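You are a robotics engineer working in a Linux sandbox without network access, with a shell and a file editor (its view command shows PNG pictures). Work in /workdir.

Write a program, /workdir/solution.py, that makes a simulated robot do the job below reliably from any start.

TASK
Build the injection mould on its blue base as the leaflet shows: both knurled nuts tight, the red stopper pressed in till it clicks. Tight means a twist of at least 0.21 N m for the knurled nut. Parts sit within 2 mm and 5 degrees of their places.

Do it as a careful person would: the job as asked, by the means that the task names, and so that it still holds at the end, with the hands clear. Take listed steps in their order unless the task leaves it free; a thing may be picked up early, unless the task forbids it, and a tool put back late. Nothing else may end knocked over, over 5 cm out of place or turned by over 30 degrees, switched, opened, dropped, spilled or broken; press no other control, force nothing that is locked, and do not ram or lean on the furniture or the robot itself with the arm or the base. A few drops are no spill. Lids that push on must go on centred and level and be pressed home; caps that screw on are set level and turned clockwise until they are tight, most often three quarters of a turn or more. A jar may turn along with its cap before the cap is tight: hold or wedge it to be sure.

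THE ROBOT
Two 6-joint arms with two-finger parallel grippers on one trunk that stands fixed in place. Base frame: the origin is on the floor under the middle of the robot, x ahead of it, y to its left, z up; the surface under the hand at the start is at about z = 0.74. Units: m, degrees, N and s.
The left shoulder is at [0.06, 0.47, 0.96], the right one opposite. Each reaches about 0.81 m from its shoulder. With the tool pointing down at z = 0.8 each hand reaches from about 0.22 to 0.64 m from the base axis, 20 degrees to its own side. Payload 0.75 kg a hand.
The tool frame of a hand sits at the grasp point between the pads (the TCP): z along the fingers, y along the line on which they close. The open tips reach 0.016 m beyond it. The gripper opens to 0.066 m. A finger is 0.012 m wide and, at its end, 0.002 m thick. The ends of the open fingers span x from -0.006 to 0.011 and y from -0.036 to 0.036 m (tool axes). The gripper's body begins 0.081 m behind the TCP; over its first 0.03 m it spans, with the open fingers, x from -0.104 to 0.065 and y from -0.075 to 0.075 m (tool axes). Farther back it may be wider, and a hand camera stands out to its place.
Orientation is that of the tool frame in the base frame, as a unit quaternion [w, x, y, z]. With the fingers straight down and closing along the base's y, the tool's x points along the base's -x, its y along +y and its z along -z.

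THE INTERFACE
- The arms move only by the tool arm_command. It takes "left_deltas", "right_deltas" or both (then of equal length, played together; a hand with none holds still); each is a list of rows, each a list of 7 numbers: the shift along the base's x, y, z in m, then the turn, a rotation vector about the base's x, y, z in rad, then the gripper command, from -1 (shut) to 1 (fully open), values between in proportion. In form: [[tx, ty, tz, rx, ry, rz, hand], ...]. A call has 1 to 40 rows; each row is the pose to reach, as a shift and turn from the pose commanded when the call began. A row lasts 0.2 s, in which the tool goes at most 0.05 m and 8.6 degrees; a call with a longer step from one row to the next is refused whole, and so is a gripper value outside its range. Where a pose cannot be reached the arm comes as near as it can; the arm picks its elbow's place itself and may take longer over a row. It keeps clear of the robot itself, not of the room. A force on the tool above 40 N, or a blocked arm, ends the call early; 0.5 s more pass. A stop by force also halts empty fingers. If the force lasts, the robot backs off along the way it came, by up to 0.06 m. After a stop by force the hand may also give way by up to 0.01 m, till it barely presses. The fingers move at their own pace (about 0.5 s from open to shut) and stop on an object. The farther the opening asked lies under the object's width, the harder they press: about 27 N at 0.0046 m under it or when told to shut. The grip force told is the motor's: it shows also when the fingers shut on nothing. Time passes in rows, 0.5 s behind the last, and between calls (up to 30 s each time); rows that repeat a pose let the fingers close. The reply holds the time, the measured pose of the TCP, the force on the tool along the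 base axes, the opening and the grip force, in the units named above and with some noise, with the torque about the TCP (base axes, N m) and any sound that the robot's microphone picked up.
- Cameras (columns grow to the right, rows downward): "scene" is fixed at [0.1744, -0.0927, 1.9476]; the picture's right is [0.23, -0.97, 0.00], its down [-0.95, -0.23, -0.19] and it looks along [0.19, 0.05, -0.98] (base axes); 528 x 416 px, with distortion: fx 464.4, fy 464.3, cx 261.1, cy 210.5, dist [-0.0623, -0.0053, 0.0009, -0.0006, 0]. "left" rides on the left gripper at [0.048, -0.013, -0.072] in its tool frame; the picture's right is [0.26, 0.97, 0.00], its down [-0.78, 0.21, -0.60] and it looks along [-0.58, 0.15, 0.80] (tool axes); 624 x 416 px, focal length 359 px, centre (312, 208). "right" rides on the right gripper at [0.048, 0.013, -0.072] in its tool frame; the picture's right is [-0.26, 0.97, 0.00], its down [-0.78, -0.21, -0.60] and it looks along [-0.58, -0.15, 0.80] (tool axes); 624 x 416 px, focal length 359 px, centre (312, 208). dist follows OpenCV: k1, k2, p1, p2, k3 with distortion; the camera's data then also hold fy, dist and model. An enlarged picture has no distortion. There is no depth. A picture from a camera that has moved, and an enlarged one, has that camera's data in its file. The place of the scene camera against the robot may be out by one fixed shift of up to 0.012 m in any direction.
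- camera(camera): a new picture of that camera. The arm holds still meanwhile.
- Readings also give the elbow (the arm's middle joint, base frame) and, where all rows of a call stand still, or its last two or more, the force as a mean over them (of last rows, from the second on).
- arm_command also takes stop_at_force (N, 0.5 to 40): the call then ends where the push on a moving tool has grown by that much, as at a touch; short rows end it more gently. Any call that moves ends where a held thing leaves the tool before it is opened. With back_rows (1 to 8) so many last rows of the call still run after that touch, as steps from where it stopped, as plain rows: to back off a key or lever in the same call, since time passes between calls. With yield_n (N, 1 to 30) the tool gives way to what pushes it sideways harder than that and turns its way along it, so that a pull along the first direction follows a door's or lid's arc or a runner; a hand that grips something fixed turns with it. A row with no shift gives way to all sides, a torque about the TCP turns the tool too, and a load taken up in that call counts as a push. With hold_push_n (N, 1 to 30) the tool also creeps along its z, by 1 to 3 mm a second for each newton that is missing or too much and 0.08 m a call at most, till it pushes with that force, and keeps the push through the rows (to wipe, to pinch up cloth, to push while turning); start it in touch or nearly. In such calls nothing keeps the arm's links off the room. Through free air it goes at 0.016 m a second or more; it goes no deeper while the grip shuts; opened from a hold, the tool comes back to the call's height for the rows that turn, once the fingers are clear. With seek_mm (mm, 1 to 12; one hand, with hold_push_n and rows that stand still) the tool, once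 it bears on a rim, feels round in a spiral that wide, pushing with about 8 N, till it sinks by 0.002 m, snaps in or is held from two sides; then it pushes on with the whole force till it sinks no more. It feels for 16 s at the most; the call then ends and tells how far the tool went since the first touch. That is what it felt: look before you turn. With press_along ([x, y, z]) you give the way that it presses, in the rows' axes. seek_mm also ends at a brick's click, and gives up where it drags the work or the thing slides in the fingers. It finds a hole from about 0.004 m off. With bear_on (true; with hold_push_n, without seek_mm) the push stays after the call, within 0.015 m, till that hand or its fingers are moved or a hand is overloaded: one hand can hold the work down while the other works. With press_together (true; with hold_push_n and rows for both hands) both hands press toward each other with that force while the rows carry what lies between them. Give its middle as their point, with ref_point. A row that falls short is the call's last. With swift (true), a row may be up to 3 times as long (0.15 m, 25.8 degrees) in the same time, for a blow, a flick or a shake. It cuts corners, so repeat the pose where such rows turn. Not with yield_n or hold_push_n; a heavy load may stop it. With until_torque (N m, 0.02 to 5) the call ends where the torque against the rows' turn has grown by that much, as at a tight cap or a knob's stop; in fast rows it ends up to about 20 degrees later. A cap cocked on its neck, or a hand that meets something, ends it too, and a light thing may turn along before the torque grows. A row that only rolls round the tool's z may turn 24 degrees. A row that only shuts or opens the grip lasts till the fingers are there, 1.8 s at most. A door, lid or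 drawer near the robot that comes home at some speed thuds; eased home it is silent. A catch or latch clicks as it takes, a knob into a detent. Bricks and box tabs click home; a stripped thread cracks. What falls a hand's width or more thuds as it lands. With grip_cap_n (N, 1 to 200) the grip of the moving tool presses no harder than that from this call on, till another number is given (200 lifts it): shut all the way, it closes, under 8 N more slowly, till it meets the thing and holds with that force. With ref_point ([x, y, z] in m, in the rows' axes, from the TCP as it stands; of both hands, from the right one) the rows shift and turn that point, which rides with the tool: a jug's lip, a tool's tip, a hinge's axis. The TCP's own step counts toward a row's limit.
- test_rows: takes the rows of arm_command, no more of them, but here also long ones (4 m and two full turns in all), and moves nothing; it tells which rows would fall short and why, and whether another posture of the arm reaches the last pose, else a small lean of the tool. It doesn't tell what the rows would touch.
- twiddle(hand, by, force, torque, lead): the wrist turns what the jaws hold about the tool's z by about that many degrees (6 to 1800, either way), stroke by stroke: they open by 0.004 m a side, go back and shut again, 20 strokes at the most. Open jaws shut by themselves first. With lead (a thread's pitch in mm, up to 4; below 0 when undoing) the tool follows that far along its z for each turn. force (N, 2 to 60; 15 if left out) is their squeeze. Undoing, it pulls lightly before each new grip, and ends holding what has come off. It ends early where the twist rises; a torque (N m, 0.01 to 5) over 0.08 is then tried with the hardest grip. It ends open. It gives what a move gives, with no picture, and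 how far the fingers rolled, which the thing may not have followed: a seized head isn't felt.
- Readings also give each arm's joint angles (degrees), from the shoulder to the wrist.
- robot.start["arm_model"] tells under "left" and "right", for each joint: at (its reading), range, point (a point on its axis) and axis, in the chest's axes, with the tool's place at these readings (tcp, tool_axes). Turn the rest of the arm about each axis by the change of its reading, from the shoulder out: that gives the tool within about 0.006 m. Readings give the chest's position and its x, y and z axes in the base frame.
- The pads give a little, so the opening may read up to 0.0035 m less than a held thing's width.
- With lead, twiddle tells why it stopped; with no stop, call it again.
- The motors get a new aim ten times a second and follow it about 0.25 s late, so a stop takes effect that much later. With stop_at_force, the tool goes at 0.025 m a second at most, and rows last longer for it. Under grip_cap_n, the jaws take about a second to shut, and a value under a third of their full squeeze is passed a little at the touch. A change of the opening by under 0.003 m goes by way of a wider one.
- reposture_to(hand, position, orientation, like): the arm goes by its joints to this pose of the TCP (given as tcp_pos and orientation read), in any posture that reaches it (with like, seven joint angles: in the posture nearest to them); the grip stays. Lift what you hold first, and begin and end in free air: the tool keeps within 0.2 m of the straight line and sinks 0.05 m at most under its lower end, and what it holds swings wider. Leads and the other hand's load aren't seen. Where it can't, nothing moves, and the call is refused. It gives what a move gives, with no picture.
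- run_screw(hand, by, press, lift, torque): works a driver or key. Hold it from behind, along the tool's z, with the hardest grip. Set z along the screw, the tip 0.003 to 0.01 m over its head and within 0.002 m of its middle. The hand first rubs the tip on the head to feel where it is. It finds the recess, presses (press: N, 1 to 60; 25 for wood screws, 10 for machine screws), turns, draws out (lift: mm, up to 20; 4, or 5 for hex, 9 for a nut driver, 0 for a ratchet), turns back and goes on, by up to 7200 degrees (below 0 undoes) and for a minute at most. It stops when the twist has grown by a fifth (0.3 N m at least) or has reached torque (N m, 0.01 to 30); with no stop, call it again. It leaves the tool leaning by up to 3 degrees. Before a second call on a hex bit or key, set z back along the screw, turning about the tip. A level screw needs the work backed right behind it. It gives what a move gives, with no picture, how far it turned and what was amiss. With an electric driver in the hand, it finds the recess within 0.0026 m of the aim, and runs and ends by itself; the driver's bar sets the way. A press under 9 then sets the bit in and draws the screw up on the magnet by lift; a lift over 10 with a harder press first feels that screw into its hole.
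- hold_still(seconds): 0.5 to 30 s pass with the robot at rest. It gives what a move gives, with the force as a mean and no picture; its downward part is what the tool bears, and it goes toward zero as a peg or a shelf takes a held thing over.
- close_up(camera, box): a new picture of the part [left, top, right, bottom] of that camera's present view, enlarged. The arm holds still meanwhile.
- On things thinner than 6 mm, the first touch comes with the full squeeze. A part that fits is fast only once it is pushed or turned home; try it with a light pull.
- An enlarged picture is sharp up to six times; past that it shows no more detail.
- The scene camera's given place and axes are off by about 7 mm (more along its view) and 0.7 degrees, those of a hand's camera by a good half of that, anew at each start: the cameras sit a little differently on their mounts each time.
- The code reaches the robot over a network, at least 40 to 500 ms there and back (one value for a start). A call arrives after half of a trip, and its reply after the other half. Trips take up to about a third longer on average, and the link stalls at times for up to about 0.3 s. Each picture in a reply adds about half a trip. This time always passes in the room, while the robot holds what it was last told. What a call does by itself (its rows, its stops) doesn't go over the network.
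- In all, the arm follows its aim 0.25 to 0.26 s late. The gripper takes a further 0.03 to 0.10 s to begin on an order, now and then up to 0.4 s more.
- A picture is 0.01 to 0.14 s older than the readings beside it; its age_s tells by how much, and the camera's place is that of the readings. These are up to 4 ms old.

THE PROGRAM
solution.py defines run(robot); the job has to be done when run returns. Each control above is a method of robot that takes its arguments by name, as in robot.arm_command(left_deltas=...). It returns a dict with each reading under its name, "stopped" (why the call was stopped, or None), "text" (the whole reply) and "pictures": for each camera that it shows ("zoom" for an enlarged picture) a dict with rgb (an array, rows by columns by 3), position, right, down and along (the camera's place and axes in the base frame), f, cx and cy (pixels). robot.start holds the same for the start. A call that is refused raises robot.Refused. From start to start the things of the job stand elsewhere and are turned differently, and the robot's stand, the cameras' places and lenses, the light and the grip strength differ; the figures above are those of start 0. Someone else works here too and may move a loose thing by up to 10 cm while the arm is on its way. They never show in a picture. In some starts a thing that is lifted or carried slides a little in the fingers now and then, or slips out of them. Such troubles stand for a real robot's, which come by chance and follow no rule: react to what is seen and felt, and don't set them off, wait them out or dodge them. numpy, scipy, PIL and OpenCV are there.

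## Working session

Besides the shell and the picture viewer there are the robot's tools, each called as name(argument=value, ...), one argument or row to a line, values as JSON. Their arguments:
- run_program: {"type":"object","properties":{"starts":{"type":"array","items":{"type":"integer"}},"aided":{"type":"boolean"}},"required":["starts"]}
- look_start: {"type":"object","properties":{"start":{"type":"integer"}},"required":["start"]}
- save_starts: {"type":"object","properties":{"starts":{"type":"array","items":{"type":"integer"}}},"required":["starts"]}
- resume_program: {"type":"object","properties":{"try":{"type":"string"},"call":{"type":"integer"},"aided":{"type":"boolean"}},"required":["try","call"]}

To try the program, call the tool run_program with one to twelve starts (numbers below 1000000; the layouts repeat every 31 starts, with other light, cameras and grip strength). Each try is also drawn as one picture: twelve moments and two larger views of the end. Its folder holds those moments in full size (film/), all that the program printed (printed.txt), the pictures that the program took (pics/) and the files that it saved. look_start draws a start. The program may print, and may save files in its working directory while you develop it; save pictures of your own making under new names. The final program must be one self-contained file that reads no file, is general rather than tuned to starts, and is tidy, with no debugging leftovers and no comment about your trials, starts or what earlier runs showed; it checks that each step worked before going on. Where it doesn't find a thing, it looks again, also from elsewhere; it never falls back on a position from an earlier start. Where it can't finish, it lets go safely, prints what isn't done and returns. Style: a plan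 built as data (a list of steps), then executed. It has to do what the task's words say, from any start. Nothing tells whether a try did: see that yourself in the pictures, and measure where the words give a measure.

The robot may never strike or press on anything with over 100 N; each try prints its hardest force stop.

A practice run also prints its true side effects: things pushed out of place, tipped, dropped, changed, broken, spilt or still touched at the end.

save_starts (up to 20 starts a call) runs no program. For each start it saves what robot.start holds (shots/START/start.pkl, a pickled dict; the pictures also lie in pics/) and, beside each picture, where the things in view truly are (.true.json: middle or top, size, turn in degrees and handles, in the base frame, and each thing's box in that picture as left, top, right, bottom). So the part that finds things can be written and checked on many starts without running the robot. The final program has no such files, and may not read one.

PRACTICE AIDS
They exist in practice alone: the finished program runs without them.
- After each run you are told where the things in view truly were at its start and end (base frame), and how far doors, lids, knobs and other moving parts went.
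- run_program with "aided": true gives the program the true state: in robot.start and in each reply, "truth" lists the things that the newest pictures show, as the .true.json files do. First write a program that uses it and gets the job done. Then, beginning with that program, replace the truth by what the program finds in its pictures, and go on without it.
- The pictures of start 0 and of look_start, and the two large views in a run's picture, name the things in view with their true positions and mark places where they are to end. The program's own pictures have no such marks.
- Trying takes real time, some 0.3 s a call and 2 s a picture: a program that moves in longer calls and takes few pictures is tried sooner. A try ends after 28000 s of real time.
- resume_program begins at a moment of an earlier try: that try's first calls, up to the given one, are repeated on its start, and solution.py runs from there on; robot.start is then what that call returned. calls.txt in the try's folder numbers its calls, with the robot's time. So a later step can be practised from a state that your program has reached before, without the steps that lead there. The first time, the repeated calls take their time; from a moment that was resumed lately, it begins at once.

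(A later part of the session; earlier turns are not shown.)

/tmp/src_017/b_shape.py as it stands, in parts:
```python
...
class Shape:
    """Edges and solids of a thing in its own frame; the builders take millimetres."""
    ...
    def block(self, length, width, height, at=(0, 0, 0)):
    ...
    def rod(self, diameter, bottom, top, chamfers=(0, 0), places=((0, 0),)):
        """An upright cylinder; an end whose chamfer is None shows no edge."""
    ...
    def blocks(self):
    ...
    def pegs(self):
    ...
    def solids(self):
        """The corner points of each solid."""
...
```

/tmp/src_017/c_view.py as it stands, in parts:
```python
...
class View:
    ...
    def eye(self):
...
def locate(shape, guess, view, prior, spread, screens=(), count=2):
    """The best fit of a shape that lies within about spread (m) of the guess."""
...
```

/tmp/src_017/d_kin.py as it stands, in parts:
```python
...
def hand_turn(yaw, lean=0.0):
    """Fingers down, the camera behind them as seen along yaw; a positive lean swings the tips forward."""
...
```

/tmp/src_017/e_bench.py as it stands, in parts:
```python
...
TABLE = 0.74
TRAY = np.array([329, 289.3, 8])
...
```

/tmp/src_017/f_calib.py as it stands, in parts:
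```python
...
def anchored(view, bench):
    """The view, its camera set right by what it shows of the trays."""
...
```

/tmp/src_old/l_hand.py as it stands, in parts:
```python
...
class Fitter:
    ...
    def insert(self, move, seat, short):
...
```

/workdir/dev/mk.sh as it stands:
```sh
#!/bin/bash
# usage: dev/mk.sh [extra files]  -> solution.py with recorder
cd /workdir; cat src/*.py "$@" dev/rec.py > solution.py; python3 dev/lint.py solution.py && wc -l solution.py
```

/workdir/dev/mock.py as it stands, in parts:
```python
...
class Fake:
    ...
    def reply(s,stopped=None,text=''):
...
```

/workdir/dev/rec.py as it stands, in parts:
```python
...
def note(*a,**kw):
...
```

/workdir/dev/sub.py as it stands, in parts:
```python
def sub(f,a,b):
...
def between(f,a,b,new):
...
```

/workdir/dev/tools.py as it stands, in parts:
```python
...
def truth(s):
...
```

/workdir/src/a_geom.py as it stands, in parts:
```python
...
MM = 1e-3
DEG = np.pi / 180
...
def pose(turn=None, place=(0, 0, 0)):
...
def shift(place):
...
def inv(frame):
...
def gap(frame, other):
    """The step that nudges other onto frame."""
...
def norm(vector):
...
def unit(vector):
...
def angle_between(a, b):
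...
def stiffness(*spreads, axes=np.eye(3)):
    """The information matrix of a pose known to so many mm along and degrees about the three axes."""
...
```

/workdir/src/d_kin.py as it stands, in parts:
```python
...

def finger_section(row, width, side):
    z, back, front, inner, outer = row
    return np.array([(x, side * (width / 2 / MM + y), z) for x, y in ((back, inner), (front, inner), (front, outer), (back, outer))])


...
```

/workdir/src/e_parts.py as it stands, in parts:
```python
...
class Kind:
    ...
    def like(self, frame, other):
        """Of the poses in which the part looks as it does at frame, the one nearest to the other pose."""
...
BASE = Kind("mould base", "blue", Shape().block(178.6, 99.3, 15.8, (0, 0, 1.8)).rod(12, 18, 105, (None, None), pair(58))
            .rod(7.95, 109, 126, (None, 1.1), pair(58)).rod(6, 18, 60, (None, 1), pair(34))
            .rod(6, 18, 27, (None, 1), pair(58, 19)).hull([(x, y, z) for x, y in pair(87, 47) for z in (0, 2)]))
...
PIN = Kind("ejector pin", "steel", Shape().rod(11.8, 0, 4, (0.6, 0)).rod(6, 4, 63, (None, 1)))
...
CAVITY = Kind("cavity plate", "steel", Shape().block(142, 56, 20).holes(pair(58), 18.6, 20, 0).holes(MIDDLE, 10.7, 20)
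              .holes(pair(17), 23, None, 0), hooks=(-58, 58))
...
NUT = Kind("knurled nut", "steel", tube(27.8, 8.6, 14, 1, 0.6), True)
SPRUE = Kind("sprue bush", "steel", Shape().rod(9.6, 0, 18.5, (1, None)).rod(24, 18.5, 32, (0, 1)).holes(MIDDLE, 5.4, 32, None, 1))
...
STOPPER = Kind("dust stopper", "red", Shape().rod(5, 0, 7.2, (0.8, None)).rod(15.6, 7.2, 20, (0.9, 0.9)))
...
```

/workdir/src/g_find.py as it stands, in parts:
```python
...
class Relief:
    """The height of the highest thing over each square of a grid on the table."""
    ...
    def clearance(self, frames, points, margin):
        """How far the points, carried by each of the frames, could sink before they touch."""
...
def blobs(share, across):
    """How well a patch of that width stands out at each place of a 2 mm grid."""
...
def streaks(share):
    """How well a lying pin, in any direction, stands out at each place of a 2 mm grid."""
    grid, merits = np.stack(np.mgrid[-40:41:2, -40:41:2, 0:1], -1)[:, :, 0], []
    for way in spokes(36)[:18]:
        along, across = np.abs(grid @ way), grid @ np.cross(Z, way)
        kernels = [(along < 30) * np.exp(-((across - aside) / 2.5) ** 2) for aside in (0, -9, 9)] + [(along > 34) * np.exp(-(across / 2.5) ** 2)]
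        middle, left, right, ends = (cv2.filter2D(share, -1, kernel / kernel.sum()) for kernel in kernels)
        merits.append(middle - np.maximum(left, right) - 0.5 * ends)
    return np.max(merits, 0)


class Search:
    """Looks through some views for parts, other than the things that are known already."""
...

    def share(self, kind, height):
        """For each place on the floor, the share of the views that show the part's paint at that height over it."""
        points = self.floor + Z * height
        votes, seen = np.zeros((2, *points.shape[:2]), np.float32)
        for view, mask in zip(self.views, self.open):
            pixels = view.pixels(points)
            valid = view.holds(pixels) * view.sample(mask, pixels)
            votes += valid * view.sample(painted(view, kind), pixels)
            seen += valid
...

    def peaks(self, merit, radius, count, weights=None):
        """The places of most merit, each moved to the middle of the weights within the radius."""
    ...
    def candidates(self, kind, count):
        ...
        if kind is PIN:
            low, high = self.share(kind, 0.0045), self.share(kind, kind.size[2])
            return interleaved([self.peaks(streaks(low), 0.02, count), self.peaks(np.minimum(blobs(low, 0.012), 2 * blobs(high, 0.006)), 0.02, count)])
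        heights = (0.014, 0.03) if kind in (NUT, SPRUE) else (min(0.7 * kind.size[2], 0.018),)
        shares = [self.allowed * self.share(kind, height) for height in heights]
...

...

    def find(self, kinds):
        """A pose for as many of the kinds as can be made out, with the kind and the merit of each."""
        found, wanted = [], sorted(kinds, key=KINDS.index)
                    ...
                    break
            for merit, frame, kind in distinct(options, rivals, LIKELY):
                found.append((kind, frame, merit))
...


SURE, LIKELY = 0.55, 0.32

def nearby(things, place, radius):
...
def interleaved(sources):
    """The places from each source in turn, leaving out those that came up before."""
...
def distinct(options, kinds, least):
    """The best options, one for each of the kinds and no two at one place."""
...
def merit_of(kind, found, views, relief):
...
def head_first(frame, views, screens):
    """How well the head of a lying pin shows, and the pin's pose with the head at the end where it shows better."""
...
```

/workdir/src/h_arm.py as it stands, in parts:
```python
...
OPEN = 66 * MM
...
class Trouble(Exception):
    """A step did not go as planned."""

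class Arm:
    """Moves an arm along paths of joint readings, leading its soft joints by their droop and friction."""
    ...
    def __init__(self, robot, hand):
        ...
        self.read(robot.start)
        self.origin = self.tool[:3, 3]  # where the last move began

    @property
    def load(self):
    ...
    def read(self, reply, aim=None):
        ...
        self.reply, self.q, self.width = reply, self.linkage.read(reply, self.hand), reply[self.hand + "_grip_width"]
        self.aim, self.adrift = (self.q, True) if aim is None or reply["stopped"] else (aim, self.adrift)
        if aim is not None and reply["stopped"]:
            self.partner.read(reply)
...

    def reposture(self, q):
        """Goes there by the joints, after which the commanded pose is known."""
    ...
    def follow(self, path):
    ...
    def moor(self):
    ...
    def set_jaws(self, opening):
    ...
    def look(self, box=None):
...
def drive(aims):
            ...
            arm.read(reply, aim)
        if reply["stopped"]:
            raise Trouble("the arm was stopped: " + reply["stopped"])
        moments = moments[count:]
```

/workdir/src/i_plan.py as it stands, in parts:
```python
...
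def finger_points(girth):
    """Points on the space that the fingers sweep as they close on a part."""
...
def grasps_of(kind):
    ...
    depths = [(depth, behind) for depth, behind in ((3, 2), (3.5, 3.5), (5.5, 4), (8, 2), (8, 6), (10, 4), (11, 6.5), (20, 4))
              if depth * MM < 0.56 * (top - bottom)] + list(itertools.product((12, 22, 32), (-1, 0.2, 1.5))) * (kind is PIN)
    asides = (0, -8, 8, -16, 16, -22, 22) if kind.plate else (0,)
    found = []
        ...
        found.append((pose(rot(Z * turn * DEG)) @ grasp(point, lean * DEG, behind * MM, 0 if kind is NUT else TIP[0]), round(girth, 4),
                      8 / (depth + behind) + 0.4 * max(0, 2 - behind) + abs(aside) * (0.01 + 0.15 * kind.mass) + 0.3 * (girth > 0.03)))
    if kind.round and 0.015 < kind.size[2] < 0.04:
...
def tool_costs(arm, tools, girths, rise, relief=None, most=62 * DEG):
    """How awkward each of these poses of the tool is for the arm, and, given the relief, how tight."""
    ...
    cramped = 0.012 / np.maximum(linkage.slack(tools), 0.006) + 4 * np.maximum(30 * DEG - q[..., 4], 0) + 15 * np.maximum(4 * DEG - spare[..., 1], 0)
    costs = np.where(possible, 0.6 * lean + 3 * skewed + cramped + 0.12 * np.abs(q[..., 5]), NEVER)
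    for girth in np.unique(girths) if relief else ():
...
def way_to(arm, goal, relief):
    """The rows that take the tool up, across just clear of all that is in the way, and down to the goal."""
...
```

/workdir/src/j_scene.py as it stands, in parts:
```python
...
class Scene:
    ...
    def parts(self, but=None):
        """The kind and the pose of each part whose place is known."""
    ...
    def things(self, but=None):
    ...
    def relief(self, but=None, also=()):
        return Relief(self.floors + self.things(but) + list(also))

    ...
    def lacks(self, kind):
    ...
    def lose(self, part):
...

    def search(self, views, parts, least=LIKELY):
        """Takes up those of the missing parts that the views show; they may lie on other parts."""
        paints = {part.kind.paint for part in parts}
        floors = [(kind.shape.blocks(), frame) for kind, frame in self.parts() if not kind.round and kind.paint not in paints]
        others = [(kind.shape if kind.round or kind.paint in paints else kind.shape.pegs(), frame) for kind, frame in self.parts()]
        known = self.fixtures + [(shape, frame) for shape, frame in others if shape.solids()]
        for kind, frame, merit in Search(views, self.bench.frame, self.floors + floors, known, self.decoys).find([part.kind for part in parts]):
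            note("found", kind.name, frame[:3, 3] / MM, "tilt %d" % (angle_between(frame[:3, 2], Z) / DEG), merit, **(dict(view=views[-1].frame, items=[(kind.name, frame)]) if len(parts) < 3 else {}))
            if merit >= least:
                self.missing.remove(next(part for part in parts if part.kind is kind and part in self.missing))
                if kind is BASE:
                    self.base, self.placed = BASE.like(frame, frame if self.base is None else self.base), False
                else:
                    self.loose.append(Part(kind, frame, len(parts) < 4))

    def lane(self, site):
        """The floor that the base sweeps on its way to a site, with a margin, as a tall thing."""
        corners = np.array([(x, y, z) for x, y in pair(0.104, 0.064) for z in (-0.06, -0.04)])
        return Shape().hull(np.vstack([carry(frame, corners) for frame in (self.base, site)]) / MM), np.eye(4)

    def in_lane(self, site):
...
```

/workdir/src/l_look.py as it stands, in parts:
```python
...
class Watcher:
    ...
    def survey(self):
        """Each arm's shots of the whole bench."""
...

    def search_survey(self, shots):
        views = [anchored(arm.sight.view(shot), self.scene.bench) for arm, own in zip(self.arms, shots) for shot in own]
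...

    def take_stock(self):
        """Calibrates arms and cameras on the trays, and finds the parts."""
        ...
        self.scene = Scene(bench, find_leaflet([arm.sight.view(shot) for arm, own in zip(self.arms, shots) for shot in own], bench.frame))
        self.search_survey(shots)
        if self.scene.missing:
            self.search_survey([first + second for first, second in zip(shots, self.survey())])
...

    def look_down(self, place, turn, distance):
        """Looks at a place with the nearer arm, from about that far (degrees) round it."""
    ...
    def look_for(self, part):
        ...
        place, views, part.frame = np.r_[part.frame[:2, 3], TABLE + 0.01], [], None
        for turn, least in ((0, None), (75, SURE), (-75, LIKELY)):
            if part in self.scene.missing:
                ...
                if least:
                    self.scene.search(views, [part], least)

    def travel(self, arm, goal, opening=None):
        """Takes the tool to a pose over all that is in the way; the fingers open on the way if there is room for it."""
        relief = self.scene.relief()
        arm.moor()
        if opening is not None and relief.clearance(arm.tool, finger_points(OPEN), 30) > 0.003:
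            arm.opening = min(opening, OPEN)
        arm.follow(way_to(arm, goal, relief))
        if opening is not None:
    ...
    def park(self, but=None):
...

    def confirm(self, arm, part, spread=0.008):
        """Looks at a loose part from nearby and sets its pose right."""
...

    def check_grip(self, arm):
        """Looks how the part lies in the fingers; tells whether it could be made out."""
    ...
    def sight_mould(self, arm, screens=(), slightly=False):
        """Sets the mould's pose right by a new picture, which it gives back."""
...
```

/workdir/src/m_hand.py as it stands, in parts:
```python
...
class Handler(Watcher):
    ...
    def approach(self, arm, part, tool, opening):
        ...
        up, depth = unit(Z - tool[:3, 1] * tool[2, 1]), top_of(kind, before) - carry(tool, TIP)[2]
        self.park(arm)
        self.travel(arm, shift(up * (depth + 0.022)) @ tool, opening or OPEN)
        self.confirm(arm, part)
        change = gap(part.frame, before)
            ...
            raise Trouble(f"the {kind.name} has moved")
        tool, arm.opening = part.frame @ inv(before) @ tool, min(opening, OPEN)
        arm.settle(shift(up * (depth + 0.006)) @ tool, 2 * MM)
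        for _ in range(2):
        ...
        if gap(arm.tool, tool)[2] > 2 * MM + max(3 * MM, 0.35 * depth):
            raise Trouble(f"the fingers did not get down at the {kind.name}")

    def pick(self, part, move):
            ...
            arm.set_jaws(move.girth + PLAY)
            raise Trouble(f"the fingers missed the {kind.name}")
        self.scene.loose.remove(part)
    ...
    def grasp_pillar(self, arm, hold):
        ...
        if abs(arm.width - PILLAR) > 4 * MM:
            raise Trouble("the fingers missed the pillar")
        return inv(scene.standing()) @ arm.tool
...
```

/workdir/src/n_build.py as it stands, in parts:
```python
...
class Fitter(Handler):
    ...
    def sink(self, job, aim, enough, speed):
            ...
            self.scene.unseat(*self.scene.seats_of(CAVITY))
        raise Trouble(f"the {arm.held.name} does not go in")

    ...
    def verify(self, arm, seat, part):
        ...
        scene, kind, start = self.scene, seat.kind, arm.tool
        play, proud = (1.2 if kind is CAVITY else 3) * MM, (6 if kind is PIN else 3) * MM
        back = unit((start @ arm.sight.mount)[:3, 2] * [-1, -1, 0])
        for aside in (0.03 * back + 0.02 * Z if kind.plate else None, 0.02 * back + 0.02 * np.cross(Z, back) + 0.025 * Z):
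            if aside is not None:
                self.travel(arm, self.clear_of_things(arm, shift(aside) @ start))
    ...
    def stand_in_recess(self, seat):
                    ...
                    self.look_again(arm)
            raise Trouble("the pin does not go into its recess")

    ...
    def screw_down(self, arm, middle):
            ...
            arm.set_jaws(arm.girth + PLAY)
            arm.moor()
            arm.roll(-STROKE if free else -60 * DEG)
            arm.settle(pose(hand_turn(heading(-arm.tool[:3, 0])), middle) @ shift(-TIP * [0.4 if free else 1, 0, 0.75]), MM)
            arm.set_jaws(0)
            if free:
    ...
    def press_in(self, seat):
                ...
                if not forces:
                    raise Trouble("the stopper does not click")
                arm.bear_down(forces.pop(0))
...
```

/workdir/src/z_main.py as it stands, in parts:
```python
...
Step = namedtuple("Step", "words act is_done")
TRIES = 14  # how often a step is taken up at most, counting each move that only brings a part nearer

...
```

View /tmp/m.png

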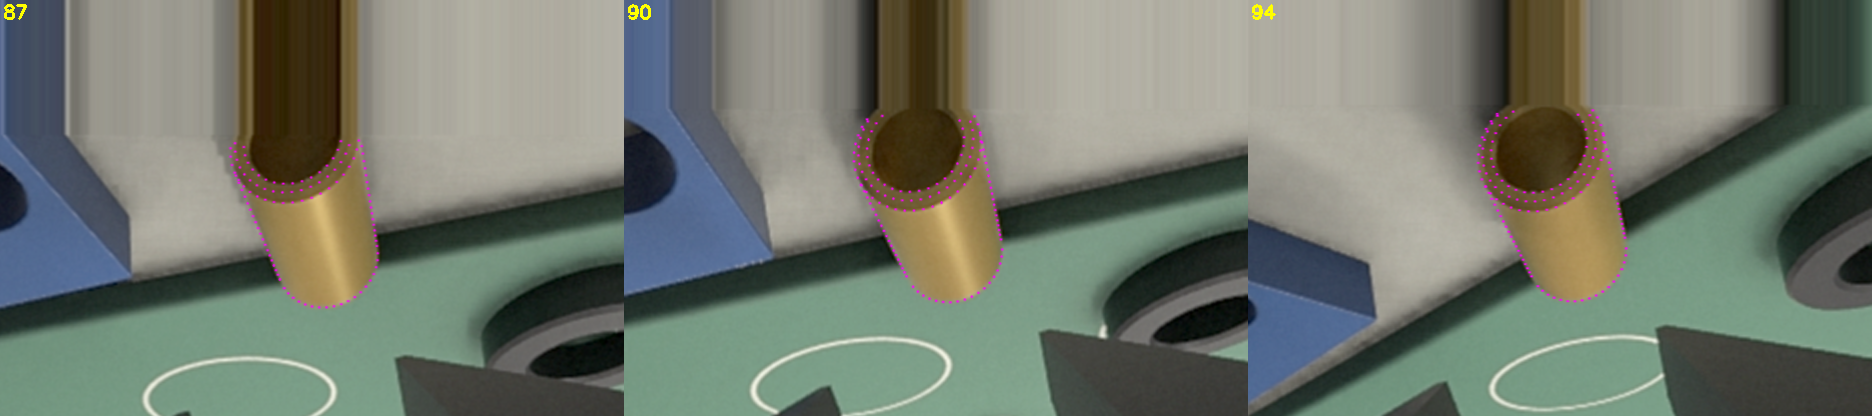

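```bash
cd /workdir; export OMP_NUM_THREADS=1; cat dev/sub.py; cat > /tmp/e.py <<'E'
import sys;sys.path.insert(0,'dev')
from sub import *
# trunk
sub('d_kin','''def finger_section(''','''# The robot's own trunk and the feet of its arms, with a margin.
TRUNK = Shape().block(356, 1400, 843).rod(240, 843, 920, places=[(60, -470), (60, 470)])


def finger_section(''')
sub('d_kin','''29)])


# The robot's''','''29)])

# The robot's''')
sub('j_scene','self.floors + self.things(but) + list(also))','self.floors + self.things(but) + [(TRUNK, np.eye(4)), *also])')
# hitch, balk
sub('h_arm','''class Arm:''','''def hitch(reply):
    """Why a move did not get to its end, or None."""
    return reply["stopped"] or ("a pose was out of reach" if "out of reach" in reply.get("text", "") else None)


class Arm:''')
sub('h_arm','aim is None or reply["stopped"] else','aim is None or hitch(reply) else')
sub('h_arm','aim is not None and reply["stopped"]:','aim is not None and hitch(reply):')
sub('h_arm','''        if reply["stopped"]:
            raise Trouble("the arm was stopped: " + reply["stopped"])''','''        if hitch(reply):
            raise arms[0].balk("the arm was stopped: " + hitch(reply))''')
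sub('h_arm','''        self.origin = self.tool[:3, 3]  # where the last move began
''','''        self.origin = self.tool[:3, 3]  # where the last move began
        self.spurned = []               # poses of the tool that did not work
''')
sub('h_arm','''    def reposture(self, q):''','''    def balk(self, words):
        """The trouble to raise where the tool's present pose did not work; other poses are preferred from now on."""
        self.spurned.append(self.tool)
        return Trouble(words)

    def reposture(self, q):''')
sub('i_plan','''    costs = np.where(possible, 0.6 * lean + 3 * skewed + cramped + 0.12''','''    spurned = sum(np.exp(10 * ((tools * other)[..., :3, :3].sum((-1, -2)) - 3))
                  * (np.linalg.norm((tools - other)[..., :3, 3] * [1, 1, 0.3], axis=-1) < 0.03) for other in arm.spurned)
    costs = np.where(possible, 0.6 * lean + 3 * skewed + cramped + spurned + 0.12''')
sub('m_hand','raise Trouble(f"the fingers did not get down','raise arm.balk(f"the fingers did not get down')
sub('m_hand','raise Trouble(f"the fingers missed the {kind.name}")','raise arm.balk(f"the fingers missed the {kind.name}")')
sub('m_hand','raise Trouble("the fingers missed the pillar")','raise arm.balk("the fingers missed the pillar")')
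sub('n_build','raise Trouble(f"the {arm.held.name} does not go in")','raise arm.balk(f"the {arm.held.name} does not go in")')
sub('n_build','raise Trouble("the pin does not go','raise arm.balk("the pin does not go')
sub('n_build','raise Trouble("the stopper does not click")','raise arm.balk("the stopper does not click")')
# grasps
sub('i_plan','''              if depth * MM < 0.56 * (top - bottom)] + list(itertools.product((12, 22, 32), (-1, 0.2, 1.5))) * (kind is PIN)
''','''              if depth * MM < (0.4 if kind is STOPPER else 0.56) * (top - bottom)]
    depths += list(itertools.product((12, 22, 32), (-1, 0.2, 1.5))) * (kind is PIN)
    enough = 3.5 if kind.round and kind is not PIN else 2  # how far the tips should pass the point that they hold
''')
sub('i_plan','0.4 * max(0, 2 - behind)','0.4 * max(0, enough - behind)')
# pin candidates
sub('g_find','np.mgrid[-40:41:2, -40:41:2, 0:1]','np.mgrid[-50:51:2, -50:51:2, 0:1]')
sub('g_find','''        kernels = [(along < 30) * np.exp(-((across - aside) / 2.5) ** 2) for aside in (0, -9, 9)] + [(along > 34) * np.exp(-(across / 2.5) ** 2)]
''','''        kernels = [(along >= start) * (along < end) * np.exp(-((across - aside) / 2.5) ** 2)
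                   for start, end, aside in ((0, 30, 0), (0, 30, -9), (0, 30, 9), (36, 50, 0))]
''')
sub('g_find','- 0.5 * ends)','- 0.9 * ends)')
sub('g_find','''    def share(self, kind, height):
        """For each place on the floor, the share of the views that show the part's paint at that height over it."""
        points = self.floor + Z * height
''','''    def share(self, kind, height, lowest=TABLE):
        """For each place on the floor, the share of the views that show the part's paint at that height over it."""
        points = np.maximum(self.floor, (-9, -9, lowest)) + Z * height
''')
sub('g_find','''            return interleaved([self.peaks(streaks(low), 0.02, count), self.peaks(np.minimum(blobs(low, 0.012), 2 * blobs(high, 0.006)), 0.02, count)])
''','''            lying = np.maximum(streaks(low), streaks(self.share(kind, 0.0045, TABLE + TRAY[2] * MM)))
            return interleaved([self.peaks(lying, 0.02, count + 2), self.peaks(np.minimum(blobs(low, 0.012), 2 * blobs(high, 0.006)), 0.02, count - 2)])
''')
sub('g_find','''    def find(self, kinds):
        """A pose for as many of the kinds as can be made out, with the kind and the merit of each."""''','''    def find(self, kinds, least):
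        """A pose for as many of the kinds as can be made out with at least that merit, with the kind and the merit of each."""''')
sub('g_find','distinct(options, rivals, LIKELY)','distinct(options, rivals, least)')
sub('g_find','SURE, LIKELY = 0.55, 0.32','SURE, LIKELY, FAINT = 0.55, 0.32, 0.17')
between('j_scene','''    def search(self, views''','''    def lane(''','''    def search(self, views, parts, least=LIKELY):
        """Takes up those of the missing parts that the views show, also on other parts; gives the doubtful ones."""
        paints, doubtful = {part.kind.paint for part in parts}, []
        floors = [(kind.shape.blocks(), frame) for kind, frame in self.parts() if not kind.round and kind.paint not in paints]
        others = [(kind.shape if kind.round or kind.paint in paints else kind.shape.pegs(), frame) for kind, frame in self.parts()]
        known = self.fixtures + [(shape, frame) for shape, frame in others if shape.solids()]
        search = Search(views, self.bench.frame, self.floors + floors, known, self.decoys)
        for kind, frame, merit in search.find([part.kind for part in parts], least):
            note("found", kind.name, frame[:3, 3] / MM, "tilt %d" % (angle_between(frame[:3, 2], Z) / DEG), merit, **(dict(view=views[-1].frame, items=[(kind.name, frame)]) if len(parts) < 3 else {}))
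            part = next(part for part in parts if part.kind is kind and part in self.missing)
            self.missing.remove(part)
            if kind is BASE:
                self.base, self.placed = BASE.like(frame, frame if self.base is None else self.base), False
            else:
                part.frame, part.fresh = frame, len(parts) < 4
                self.loose.append(part)
                doubtful += [part] * bool(merit < SURE)
        return doubtful

''')
between('l_look','''    def search_survey(''','''    def take_stock(''','''    def views_of(self, shots):
        return [anchored(arm.sight.view(shot), self.scene.bench) for arm, own in zip(self.arms, shots) for shot in own]

''')
between('l_look','''        self.search_survey(shots)
''','''    def look_down(''','''        views = self.views_of(shots)
        self.scene.search(views, list(self.scene.missing))
        if self.scene.missing:
            self.scene.search(views + self.views_of(self.survey()), list(self.scene.missing))

    def need(self, kind):
        """Looks over the whole bench again unless the base, or a loose part of that kind, is known."""
        def known():
            return not self.scene.lacks(kind) or any(part.kind is kind for part in self.scene.loose)

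        if not known():
            self.park()
            views = self.views_of(self.survey())
            for part in list(self.scene.missing):
                self.pursue(views, part, FAINT)
        if not known():
            raise Trouble(f"the {kind.name} was not found")

    def pursue(self, views, part, least):
        """Searches the views for a missing part, and looks closely at one doubtful find after another."""
        for _ in range(4):
            if not self.scene.search(views, [part], least) or self.recognise(self.look_down(part.frame[:3, 3], 0, 0.16), part):
                break
            part.frame = None

''')
sub('l_look','(-75, LIKELY)','(-75, FAINT)')
sub('l_look','self.scene.search(views, [part], least)\n\n    def travel','self.pursue(views, part, least)\n\n    def roomy(self, tool):\n        """Whether the fingers can open wide at that pose."""\n        return self.scene.relief().clearance(tool, finger_points(OPEN), 30) > 0.003\n\n    def travel')
sub('l_look','''        relief = self.scene.relief()
        arm.moor()
        if opening is not None and relief.clearance(arm.tool, finger_points(OPEN), 30) > 0.003:
            arm.opening = min(opening, OPEN)
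        arm.follow(way_to(arm, goal, relief))''','''        arm.moor()
        if opening is not None and self.roomy(arm.tool):
            arm.opening = min(opening, OPEN)
        arm.follow(way_to(arm, goal, self.scene.relief()))''')
between('l_look','''    def confirm(''','''    def check_grip(''','''    def recognise(self, arm, part):
        """Looks at a loose part from nearby and sets its pose right, or counts it as missing; tells whether it is there."""
        if self.roomy(arm.tool):
            arm.set_jaws(OPEN)
        kind, scene, view = part.kind, self.scene, arm.look()
        screens, lying_pin = nearby(scene.things(part), part.frame[:3, 3], 0.15), kind is PIN and part.frame[2, 2] < 0.9
        tilt = 0.7 if np.abs(part.frame[2, :3]).max() > 0.9995 else 4
        found = locate(kind.shape, part.frame, view, stiffness(5, 5, 1, tilt, tilt, 5), 0.008, screens)
        if kind is PIN:  # it mirrors its surroundings, so that only a faint outline tells
            merit, least = found.score, 0.3 if lying_pin else 0.2
        else:
            merit, least = merit_of(kind, found, [view], Relief(scene.floors + screens)), 0.3 if part.fresh or kind in (NUT, SPRUE) else 0.45
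        note("  confirm", kind.name, merit, gap(found.frame, part.frame) / np.repeat([MM, DEG], 3), view=view.frame, items=[(kind.name, found.frame)])
        if merit < least:
            scene.lose(part)
        else:
            part.frame = kind.like(head_first(found.frame, [view], screens)[1] if lying_pin else found.frame, part.frame)
        return merit >= least

    def confirm(self, arm, part):
        if not self.recognise(arm, part):
            raise Trouble(f"the {part.kind.name} is not where it was")

''')
sub('m_hand','''        self.park(arm)
        self.travel(arm, shift(up * (depth + 0.022)) @ tool, opening or OPEN)
''','''        hover = shift(up * (depth + 0.022)) @ tool
        self.park(arm)
        self.travel(arm, hover, OPEN if self.roomy(hover) else opening)
''')
sub('m_hand','''        tool, arm.opening = part.frame @ inv(before) @ tool, min(opening, OPEN)
''','''        if norm(gap(part.frame, self.scene.base)[:2]) < 0.07 and part.frame[2, 3] > TABLE + 0.02:
            self.sight_mould(arm, [(kind.shape, part.frame)])
        tool = part.frame @ inv(before) @ tool
        arm.set_jaws(opening)
''')
sub('n_build','(1.2 if kind is CAVITY else 3)','(1.05 if kind is CAVITY else 3)')
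sub('n_build','''        for aside in (0.03 * back + 0.02 * Z if kind.plate else None, 0.02 * back + 0.02 * np.cross(Z, back) + 0.025 * Z):
''','''        asides = [0.03 * back + 0.02 * Z if kind.plate else None] + [0.02 * back + 0.02 * np.cross(Z, back) + 0.025 * Z] * (kind is not CAVITY)
        for aside in asides:
''')
sub('z_main','TRIES = 14','TRIES = 20')
E
python3 /tmp/e.py; dev/mk.sh; grep -h "confirm ejector pin" runs/0{15,16,17,21,22}*/notes.txt | awk '{print $7}' | sort | tr '\n' ' '; (python3 dev/pintest.py 0 1 2 3 4 5 6 7 > /tmp/o1 &  python3 dev/pintest.py 8 9 10 11 12 13 14 15 > /tmp/o2; wait); cat /tmp/o1 /tmp/o2 | tr '\n' ' ' | sed 's/case/\ncase/g'
```

```text
def sub(f,a,b):
    f=f if '/' in f else __import__('glob').glob('/workdir/src/'+f+'*')[0]
    s=open(f).read();assert s.count(a)==1,(f,a,s.count(a));open(f,'w').write(s.replace(a,b))
def between(f,a,b,new):
    f=f if '/' in f else __import__('glob').glob('/workdir/src/'+f+'*')[0]
    s=open(f).read();assert s.count(a)==1,(f,a,s.count(a));i=s.index(a);j=s.index(b,i+1) if b else len(s);open(f,'w').write(s[:i]+new+s[j:])
2330 solution.py
0.00 0.01 0.04 0.04 0.08 0.14 0.19 0.22 0.26 0.30 0.32 0.33 0.33 0.33 0.34 0.37 0.39 0.39 0.40 0.40 0.41 0.41 0.42 0.43 0.43 0.44 0.44 0.46 0.46 0.46 0.47 0.47 0.48 0.48 0.49 0.50 0.53 0.53 0.58 0.60 0.64 
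case 0 found ejector pin [355.48 -96.19 744.78] tilt 92 0.48  5.3 s 
case 1 found ejector pin [357.21 -96.31 743.23] tilt 92 0.49  4.9 s 
case 2 found ejector pin [464.67 250.95 753.26] tilt 92 0.62  1.8 s 
case 3 found ejector pin [463.66 250.23 754.25] tilt 92 0.59  2.2 s 
case 4 found ejector pin [709.48 160.31 745.08] tilt 92 0.51 found ejector pin [464.42 250.68 752.92] tilt 92 0.46  11.0 s 
case 5 found ejector pin [352.02  23.62 773.16] tilt 92 0.46  8.0 s 
case 6 found ejector pin [351.72  23.69 773.46] tilt 92 0.49  7.4 s 
case 7  11.4 s 
case 8 found ejector pin [396.13 115.27 754.14] tilt 92 0.58  2.8 s 
case 9 found ejector pin [393.94 112.19 747.19] tilt 92 0.48  6.4 s 
case 10 found ejector pin [317.29 356.48 753.3 ] tilt 92 0.33  5.9 s 
case 11 found ejector pin [396.76 115.03 753.2 ] tilt 92 0.58  2.2 s 
case 12 found ejector pin [393.33  -5.03 744.55] tilt 92 0.34  4.1 s 
case 13 found ejector pin [470.29 133.51 753.22] tilt 92 0.43  5.2 s 
case 14 found ejector pin [505.35 324.02 754.71] tilt 92 0.42  5.1 s 
case 15 found ejector pin [476.6  123.66 750.33] tilt 92 0.53 found ejector pin [506.   324.12 754.88] tilt 92 0.44  11.7 s 
```

```bash
cd /workdir; export OMP_NUM_THREADS=1; cat > /tmp/e.py <<'E'
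import sys;sys.path.insert(0,'dev')
from sub import *
between('l_look','''        turns, leans = np.mgrid''','''        self.park(arm)''','''        turns, leans, spans = np.mgrid[-105:106:15, -15:31:5, 1:1.7:0.3].reshape(3, -1)
        tools = np.array([pose(hand_turn(outward + a * DEG, b * DEG), place) @ shift(span * distance * unit(eye - 0.03 * Z) - eye)
                          for a, b, span in zip(turns, leans, spans)])
        costs = tool_costs(arm, tools, OPEN, 0, self.scene.relief()) + np.abs(turns - turn) / 50 + 2 * spans
''')
E
python3 /tmp/e.py; cat dev/mock.py | cut -c1-250
```

```text
"""mock.py [-f RATE] S.. : whole plan against a kinematic fake robot; vision gives back what is expected, failing at RATE"""
import sys;sys.path.insert(0,'dev')
from tools import *
import traceback,random
load()
args=sys.argv[1:];RATE=0
if args[0]=='-f': RATE=float(args[1]);args=args[2:]
V=len(args)==1
_n=note
def note(*a,**k):
    if V and 'follow' not in a[0]: _n('%.0f'%R.t,*a)
    if a[0]=='STEP': R.steps.append(a[1])
_dump=lambda f:0
@functools.lru_cache(None)
def fpts(w):
    rows=np.transpose([np.interp(np.arange(16,-54,-3),FINGER[::-1,0],c[::-1]) for c in FINGER.T]);rows[:,3]=np.maximum(rows[:,3],3);rows[:,4]=np.maximum(rows[:,4],3)
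    return np.vstack([finger_section(r,w,s) for r in rows for s in(-1,1)])*MM
class Fake:
    class Refused(Exception): pass
    def __init__(s,start):
        s.start=dict(start,pictures={c:rgb(p) for c,p in start['pictures'].items()});s.t=0;s.pics=0;s.shut={};s.steps=[];s.hits={}
    def bind(s,f):
        s.f=f;s.A={a.hand:a for a in f.arms};s.q={h:a.q for h,a in s.A.items()};s.cmd={h:a.linkage.tool(a.q) for h,a in s.A.items()};s.w={h:OPEN for h in s.A};s.g={h:0 for h in s.A}
    def reply(s,stopped=None,text=''):
        r=dict(time_s=s.t,stopped=stopped,text=text,pictures={})
        for h,a in s.A.items():
            T=a.linkage.tool(s.q[h]);sd=a.linkage.side
            r.update({h+'_tcp_pos':T[:3,3],h+'_orientation':np.roll(Rotation.from_matrix(T[:3,:3]).as_quat(),1),h+'_joint angles':np.insert(s.q[h]*[sd,1,1,sd,1,sd]/DEG,2,0),h+'_grip_width':s.w[h],h+'_grasp_force':0,h+'_ft_force':[0,0,0],h+'_moment':[
        return r
    def go(s,h,T):
        a=s.A[h];L=a.linkage;aim=L.angles(T);aim[5]=s.q[h][5]+wrap(aim[5]-s.q[h][5])
        if norm(gap(L.tool(aim),T))>.003: s.hit('unreach',norm(gap(L.tool(aim),T))/MM)
        over=np.maximum(L.limits[:,0]-aim,aim-L.limits[:,1])
        if over.max()>0: s.hit('limit%d'%over.argmax(),over.max()/DEG)
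        tq=L.torques(aim,a.load)-Arm.BORNE*L.torques(aim);eq=aim+tq/Arm.SPRINGS;fr=Arm.FRICTION+Arm.BINDING*abs(tq)
        s.q[h]=np.clip(s.q[h],eq-fr,eq+fr);s.cmd[h]=T
    def hit(s,what,v):
        k=(len(s.steps),s.steps[-1][:24],what,sys._getframe(6).f_code.co_name,sys._getframe(7).f_code.co_name);s.hits[k]=max(s.hits.get(k,0),round(float(v),1))
    def arm_command(s,**kw):
        rel=s.f.scene.relief()
        for h,a in s.A.items():
            rows=kw.get(h+'_deltas')
            if rows is None: continue
            rows=np.array(rows);assert 1<=len(rows)<=40 and np.isfinite(rows).all() and abs(rows[:,6]).max()<=1,rows
            T0=s.cmd[h]
            for row in rows:
                T=nudge(T0,row[:6]);d=gap(T,s.cmd[h])
                if norm(d[:3])>.05 or norm(d[3:])>(8.6 if row[:3].any() else 24)*DEG: s.hit('REFUSED %.0f mm'%(norm(d[:3])/MM),norm(d[3:])/DEG)
                s.go(h,T);want=(row[6]+1)/2*OPEN
                if want>.001 and s.shut.get(h): s.g[h]=0
                s.shut[h]=want<.001
                s.w[h]=want if want>.001 else s.g[h];tool=a.sight.tool(s.q[h],a.load)
                for nm,P in (('body',body_points(a.linkage.side)),('finger',fpts(round(s.w[h],3)))):
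                    c=rel.clearance(tool,P,0)
                    if c<-.004 and not any(x.name in('tow','grasp_pillar','drag_plate') or x.name=='draw_base' and 'arm.' in x.line for x in traceback.extract_stack()): s.hit(nm,-c/MM)
            n=len(rows)
        s.t+=.2*n+.9
        for h,a in s.A.items():
            if a.held and s.g[h] and random.random()<RATE/6: s.g[h]=s.w[h]=0;s.lastseen(a.held);s.cmd[h]=a.linkage.tool(s.q[h]);return s.reply('held thing left the tool')
        if 'until_torque' in kw and random.random()<.2:
            for h,a in s.A.items():
                if h+'_deltas' in kw: s.q[h][5]-=.3;s.cmd[h]=a.linkage.tool(s.q[h])
            return s.reply('torque')
        return s.reply(text='heard: snap')
    def lastseen(s,kind): pass
    def reposture_to(s,hand,position,orientation,like):
        s.go(hand,pose(Rotation.from_quat(np.roll(orientation,-1)).as_matrix(),position));s.t+=2;return s.reply()
    def twiddle(s,hand,**kw):
        s.t+=30;s.w[hand]=.036;s.g[hand]=0;a=s.A[hand];s.go(hand,shift(Z*(TABLE+.131-a.tool[2,3]))@s.cmd[hand]);return s.reply('the twist rose','the twist rose')
    def hold_still(s,seconds): s.t+=seconds;return s.reply()
    def camera(s,camera): s.pics+=1;s.t+=.5;return dict(pictures={camera:s.start['pictures'][camera]})
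    def close_up(s,camera,box):
        assert 0<=box[0]<box[2]<=624 and 0<=box[1]<box[3]<=416 or s.start['pictures'][camera]['rgb'].shape[1]!=624,box
        s.pics+=1;s.t+=.5;return dict(pictures={'zoom':s.start['pictures'][camera]})
_fit=fit
def fake_fit(shape,start,views,prior,expected=None,screens=(),reaches=()):
    Trace(views[0],shape,start,screens)
    if not hasattr(views[0],'ok'): views[0].ok=random.random()>=RATE
    return Fit(start if expected is None else expected,.7*views[0].ok,100,np.eye(6))
overlap=lambda *a:1
_pick=Handler.pick
def pick(self,part,move):
    R.g[move.arm.hand]=move.girth;R.home.setdefault(part.kind,[]).append(part.frame);_pick(self,part,move)
Handler.pick=pick
_gp=Handler.grasp_pillar
def gp(self,arm,site): R.g[arm.hand]=PILLAR;return _gp(self,arm,site)
Handler.grasp_pillar=gp
_lose=Scene.lose
def lose(self,part):
    f=part.frame
    if part.kind is not BASE and not poised(part.kind,f,self.relief(part)) and norm(gap(f,self.base)[:2])>.07 and part.kind in R.home: f=R.home[part.kind][-1]
    R.lost.append((part.kind,f));_lose(self,part)
Scene.lose=lose
def find(self,kinds):
    out=[x for x in R.lost if x[0] in kinds and random.random()>3*RATE][:1];R.lost=[x for x in R.lost if not any(x is o for o in out)];return [(*x,.7) for x in out]
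Search.find=find
for s in map(int,args):
    random.seed(s);fit=_fit;run_='010' if s<12 else '011';b,S,Vw,log=calibrated(s,run_);R=Fake(log[0][2]);R.lost=[];R.home={}
    leaf=find_leaflet(Vw,b.frame);fit=fake_fit
    def take_stock(f):
        f.arms=both_arms(R)
        for a,x in zip(f.arms,S): a.sight,a.linkage=x,x.linkage;a.q=a.aim=a.angles(a.rest);a.adrift=False
        f.scene=sc=Scene(b,leaf);K={k.name:k for k in KINDS};R.bind(f)
        for n,fr,m in pickle.load(open(f'/workdir/runs/{run_}_start{s}/found.pkl','rb')):
            sc.missing.remove([p for p in sc.missing if p.kind.name==n][0])
            if n=='mould base': sc.base=fr
            else: sc.loose.append(Part(K[n],fr))
    PLAN[0]=PLAN[0]._replace(act=take_stock);t0=time.time()
    if os.environ.get('NONUT'): PLAN=[p._replace(act=functools.partial(Fitter.put_in,**p.act.keywords)) if p.words[:5] in('screw','press') else p for p in PLAN]
    print('=== start',s)
    try: run(R)
    except Exception: traceback.print_exc()
    print('sim %.0f s, %d pics, cpu %.0f'%(R.t,R.pics,time.time()-t0),{k[:28]:v for k,v in Counter(R.steps).items() if v>1},flush=True)
    for k,v in R.hits.items(): print('   ',k,v)
    if os.environ.get('POST'): exec(open(os.environ['POST']).read())
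```

```bash
cd /workdir; export OMP_NUM_THREADS=1; sed -i 's/^def find(self,kinds):/def find(self,kinds,least):/; s/return \[(\*x,.7) for x in out\]/return [(*x,random.choice([.4,.7])) for x in out]/' dev/mock.py; (timeout 570 python3 dev/mock.py 0 2 4 6 8 10 13 16 18 20 > /tmp/o1 2>&1 &  timeout 570 python3 dev/mock.py 21 9 1 3 5 7 11 15 17 19 23 > /tmp/o2 2>&1; wait); cat /tmp/o1 /tmp/o2 | grep -v "is built" | cut -c1-260
```

```text
=== start 0
sim 940 s, 93 pics, cpu 34 {'draw the base within easy re': 3, 'screw the second knurled nut': 2}
    (20, 'screw the first knurled ', 'finger', 'attempt', 'run') 10.5
    (20, 'screw the first knurled ', 'finger', 'run', '<module>') 13.6
    (22, 'screw the second knurled', 'finger', 'attempt', 'run') 10.0
    (22, 'screw the second knurled', 'finger', 'run', '<module>') 13.7
=== start 2
sim 1078 s, 106 pics, cpu 37 {'draw the base within easy re': 5, 'put the core plate on the pi': 2, 'screw the second knurled nut': 3}
    (23, 'screw the first knurled ', 'finger', 'attempt', 'run') 10.1
    (23, 'screw the first knurled ', 'finger', 'run', '<module>') 13.2
    (26, 'screw the second knurled', 'finger', 'attempt', 'run') 13.6
    (26, 'screw the second knurled', 'finger', 'run', '<module>') 13.8
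=== start 4
sim 1061 s, 96 pics, cpu 29 {'draw the base within easy re': 2, 'put the ejector plate on the': 2, 'put the retainer plate over ': 2, 'put the core plate on the pi': 2}
    (22, 'screw the first knurled ', 'finger', 'attempt', 'run') 13.0
    (22, 'screw the first knurled ', 'finger', 'run', '<module>') 13.5
    (23, 'screw the second knurled', 'finger', 'attempt', 'run') 10.2
    (23, 'screw the second knurled', 'finger', 'run', '<module>') 13.3
=== start 6
sim 923 s, 87 pics, cpu 28 {'draw the base within easy re': 2}
    (8, 'stand the second ejector', 'finger', 'gauge', 'stand_in_recess') 20.9
    (8, 'stand the second ejector', 'finger', 'stand_in_recess', 'attempt') 13.9
    (19, 'screw the first knurled ', 'finger', 'attempt', 'run') 13.5
    (19, 'screw the first knurled ', 'finger', 'run', '<module>') 13.6
    (20, 'screw the second knurled', 'finger', 'attempt', 'run') 10.3
    (20, 'screw the second knurled', 'finger', 'run', '<module>') 13.4
=== start 8
sim 1153 s, 93 pics, cpu 30 {'draw the base within easy re': 2, 'screw the first knurled nut ': 2, 'screw the second knurled nut': 2}
    (20, 'screw the first knurled ', 'finger', 'attempt', 'run') 13.2
    (20, 'screw the first knurled ', 'finger', 'run', '<module>') 13.3
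    (22, 'screw the second knurled', 'finger', 'attempt', 'run') 13.5
    (22, 'screw the second knurled', 'finger', 'run', '<module>') 13.5
=== start 10
sim 1088 s, 97 pics, cpu 30 {'draw the base within easy re': 2, 'put the top plate on the bus': 2, 'screw the second knurled nut': 3}
    (20, 'screw the first knurled ', 'finger', 'attempt', 'run') 10.1
    (20, 'screw the first knurled ', 'finger', 'run', '<module>') 13.3
    (23, 'screw the second knurled', 'finger', 'attempt', 'run') 13.5
    (23, 'screw the second knurled', 'finger', 'run', '<module>') 13.6
=== start 13
sim 1134 s, 105 pics, cpu 44 {'draw the base within easy re': 5, 'put the first return spring ': 2, 'put the first core insert in': 2, 'screw the second knurled nut': 2}
    (24, 'screw the first knurled ', 'finger', 'attempt', 'run') 13.2
    (24, 'screw the first knurled ', 'finger', 'run', '<module>') 13.6
    (26, 'screw the second knurled', 'finger', 'attempt', 'run') 13.5
    (26, 'screw the second knurled', 'finger', 'run', '<module>') 13.5
=== start 16
sim 1050 s, 100 pics, cpu 34 {'draw the base within easy re': 3, 'put the top plate on the bus': 2, 'screw the second knurled nut': 3}
    (21, 'screw the first knurled ', 'finger', 'attempt', 'run') 12.9
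    (21, 'screw the first knurled ', 'finger', 'run', '<module>') 13.2
    (24, 'screw the second knurled', 'finger', 'attempt', 'run') 13.6
    (24, 'screw the second knurled', 'finger', 'run', '<module>') 13.9
=== start 18
sim 1082 s, 103 pics, cpu 38 {'draw the base within easy re': 4, 'put the core plate on the pi': 2, 'screw the second knurled nut': 3}
    (22, 'screw the first knurled ', 'finger', 'attempt', 'run') 13.2
    (22, 'screw the first knurled ', 'finger', 'run', '<module>') 13.2
    (25, 'screw the second knurled', 'finger', 'attempt', 'run') 13.5
    (25, 'screw the second knurled', 'finger', 'run', '<module>') 13.6
=== start 20
sim 1194 s, 108 pics, cpu 37 {'draw the base within easy re': 4, 'put the first spacer block o': 2, 'put the retainer plate over ': 2, 'put the core plate on the pi': 2, 'screw the second knurled nut': 2, 'press the stopper in till it': 2}
    (11, 'stand the second ejector', 'finger', 'gauge', 'stand_in_recess') 26.0
    (11, 'stand the second ejector', 'finger', 'stand_in_recess', 'attempt') 21.3
    (24, 'screw the first knurled ', 'finger', 'attempt', 'run') 13.5
    (24, 'screw the first knurled ', 'finger', 'run', '<module>') 13.5
    (26, 'screw the second knurled', 'finger', 'attempt', 'run') 13.3
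    (26, 'screw the second knurled', 'finger', 'run', '<module>') 13.4
=== start 21
sim 1032 s, 99 pics, cpu 38 {'draw the base within easy re': 2, 'put the first core insert in': 2, 'screw the first knurled nut ': 2, 'screw the second knurled nut': 2, 'put the sprue bush into the ': 2}
    (21, 'screw the first knurled ', 'finger', 'attempt', 'run') 10.1
    (21, 'screw the first knurled ', 'finger', 'run', '<module>') 13.5
    (23, 'screw the second knurled', 'finger', 'attempt', 'run') 13.5
    (23, 'screw the second knurled', 'finger', 'run', '<module>') 13.5
=== start 9
sim 1155 s, 106 pics, cpu 38 {'draw the base within easy re': 4, 'put the core plate on the pi': 2, 'put the top plate on the bus': 2, 'screw the second knurled nut': 3}
    (23, 'screw the first knurled ', 'finger', 'attempt', 'run') 13.4
    (23, 'screw the first knurled ', 'finger', 'run', '<module>') 13.4
    (26, 'screw the second knurled', 'finger', 'attempt', 'run') 10.5
    (26, 'screw the second knurled', 'finger', 'run', '<module>') 13.6
=== start 1
sim 1135 s, 96 pics, cpu 31 {'draw the base within easy re': 4, 'screw the second knurled nut': 2}
    (21, 'screw the first knurled ', 'finger', 'attempt', 'run') 10.5
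    (21, 'screw the first knurled ', 'finger', 'run', '<module>') 13.6
    (23, 'screw the second knurled', 'finger', 'attempt', 'run') 13.5
    (23, 'screw the second knurled', 'finger', 'run', '<module>') 13.8
=== start 3
sim 1150 s, 96 pics, cpu 35 {'draw the base within easy re': 3, 'put the first return spring ': 2, 'screw the second knurled nut': 2}
    (21, 'screw the first knurled ', 'finger', 'attempt', 'run') 13.4
    (21, 'screw the first knurled ', 'finger', 'run', '<module>') 13.7
    (23, 'screw the second knurled', 'finger', 'attempt', 'run') 13.5
    (23, 'screw the second knurled', 'finger', 'run', '<module>') 13.8
=== start 5
sim 1020 s, 90 pics, cpu 28 {'draw the base within easy re': 2, 'put the ejector plate on the': 2}
    (9, 'stand the second ejector', 'finger', 'gauge', 'stand_in_recess') 20.8
    (9, 'stand the second ejector', 'finger', 'stand_in_recess', 'attempt') 13.8
    (20, 'screw the first knurled ', 'finger', 'attempt', 'run') 13.5
    (20, 'screw the first knurled ', 'finger', 'run', '<module>') 13.5
    (21, 'screw the second knurled', 'finger', 'attempt', 'run') 13.6
    (21, 'screw the second knurled', 'finger', 'run', '<module>') 13.6
=== start 7
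sim 1002 s, 93 pics, cpu 31 {'put the ejector plate on the': 2, 'put the retainer plate over ': 2, 'put the first return spring ': 2}
    (3, 'put the first spacer blo', 'finger', 'fetch', 'put_in') 26.4
    (21, 'screw the first knurled ', 'finger', 'attempt', 'run') 13.5
    (21, 'screw the first knurled ', 'finger', 'run', '<module>') 13.5
    (22, 'screw the second knurled', 'finger', 'attempt', 'run') 10.5
    (22, 'screw the second knurled', 'finger', 'run', '<module>') 13.6
=== start 11
sim 1039 s, 99 pics, cpu 36 {'draw the base within easy re': 4, 'screw the first knurled nut ': 2, 'screw the second knurled nut': 2}
    (17, 'lay the cavity plate on ', 'finger', 'fetch', 'lay_centred') 24.3
    (22, 'screw the first knurled ', 'finger', 'attempt', 'run') 10.5
    (22, 'screw the first knurled ', 'finger', 'run', '<module>') 13.6
    (24, 'screw the second knurled', 'finger', 'attempt', 'run') 13.5
    (24, 'screw the second knurled', 'finger', 'run', '<module>') 13.5
=== start 15
sim 1154 s, 102 pics, cpu 45 {'draw the base within easy re': 4, 'put the first return spring ': 3, 'screw the second knurled nut': 2}
    (19, 'lay the cavity plate on ', 'finger', 'fetch', 'lay_centred') 6.4
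    (23, 'screw the first knurled ', 'finger', 'attempt', 'run') 13.6
    (23, 'screw the first knurled ', 'finger', 'run', '<module>') 13.6
    (25, 'screw the second knurled', 'finger', 'attempt', 'run') 13.5
    (25, 'screw the second knurled', 'finger', 'run', '<module>') 13.7
=== start 17
sim 950 s, 87 pics, cpu 32 {'put the retainer plate over ': 2, 'put the first return spring ': 2}
    (20, 'screw the first knurled ', 'finger', 'attempt', 'run') 13.6
    (20, 'screw the first knurled ', 'finger', 'run', '<module>') 13.6
    (21, 'screw the second knurled', 'finger', 'attempt', 'run') 13.0
    (21, 'screw the second knurled', 'finger', 'run', '<module>') 13.2
=== start 19
sim 1140 s, 108 pics, cpu 37 {'draw the base within easy re': 4, 'put the ejector plate on the': 2, 'put the retainer plate over ': 2, 'put the first return spring ': 2, 'put the core plate on the pi': 2, 'put the top plate on the bus': 2}
    (4, 'draw the base within eas', 'finger', 'shift_part', '<genexpr>') 13.4
    (26, 'screw the first knurled ', 'finger', 'attempt', 'run') 13.5
    (26, 'screw the first knurled ', 'finger', 'run', '<module>') 13.5
    (27, 'screw the second knurled', 'finger', 'attempt', 'run') 13.2
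    (27, 'screw the second knurled', 'finger', 'run', '<module>') 13.4
=== start 23
sim 1008 s, 96 pics, cpu 33 {'draw the base within easy re': 4, 'put the second return spring': 2}
    (3, 'draw the base within eas', 'finger', 'shift_part', '<genexpr>') 12.6
    (22, 'screw the first knurled ', 'finger', 'attempt', 'run') 13.5
    (22, 'screw the first knurled ', 'finger', 'run', '<module>') 13.5
    (23, 'screw the second knurled', 'finger', 'attempt', 'run') 10.3
    (23, 'screw the second knurled', 'finger', 'run', '<module>') 13.4
```

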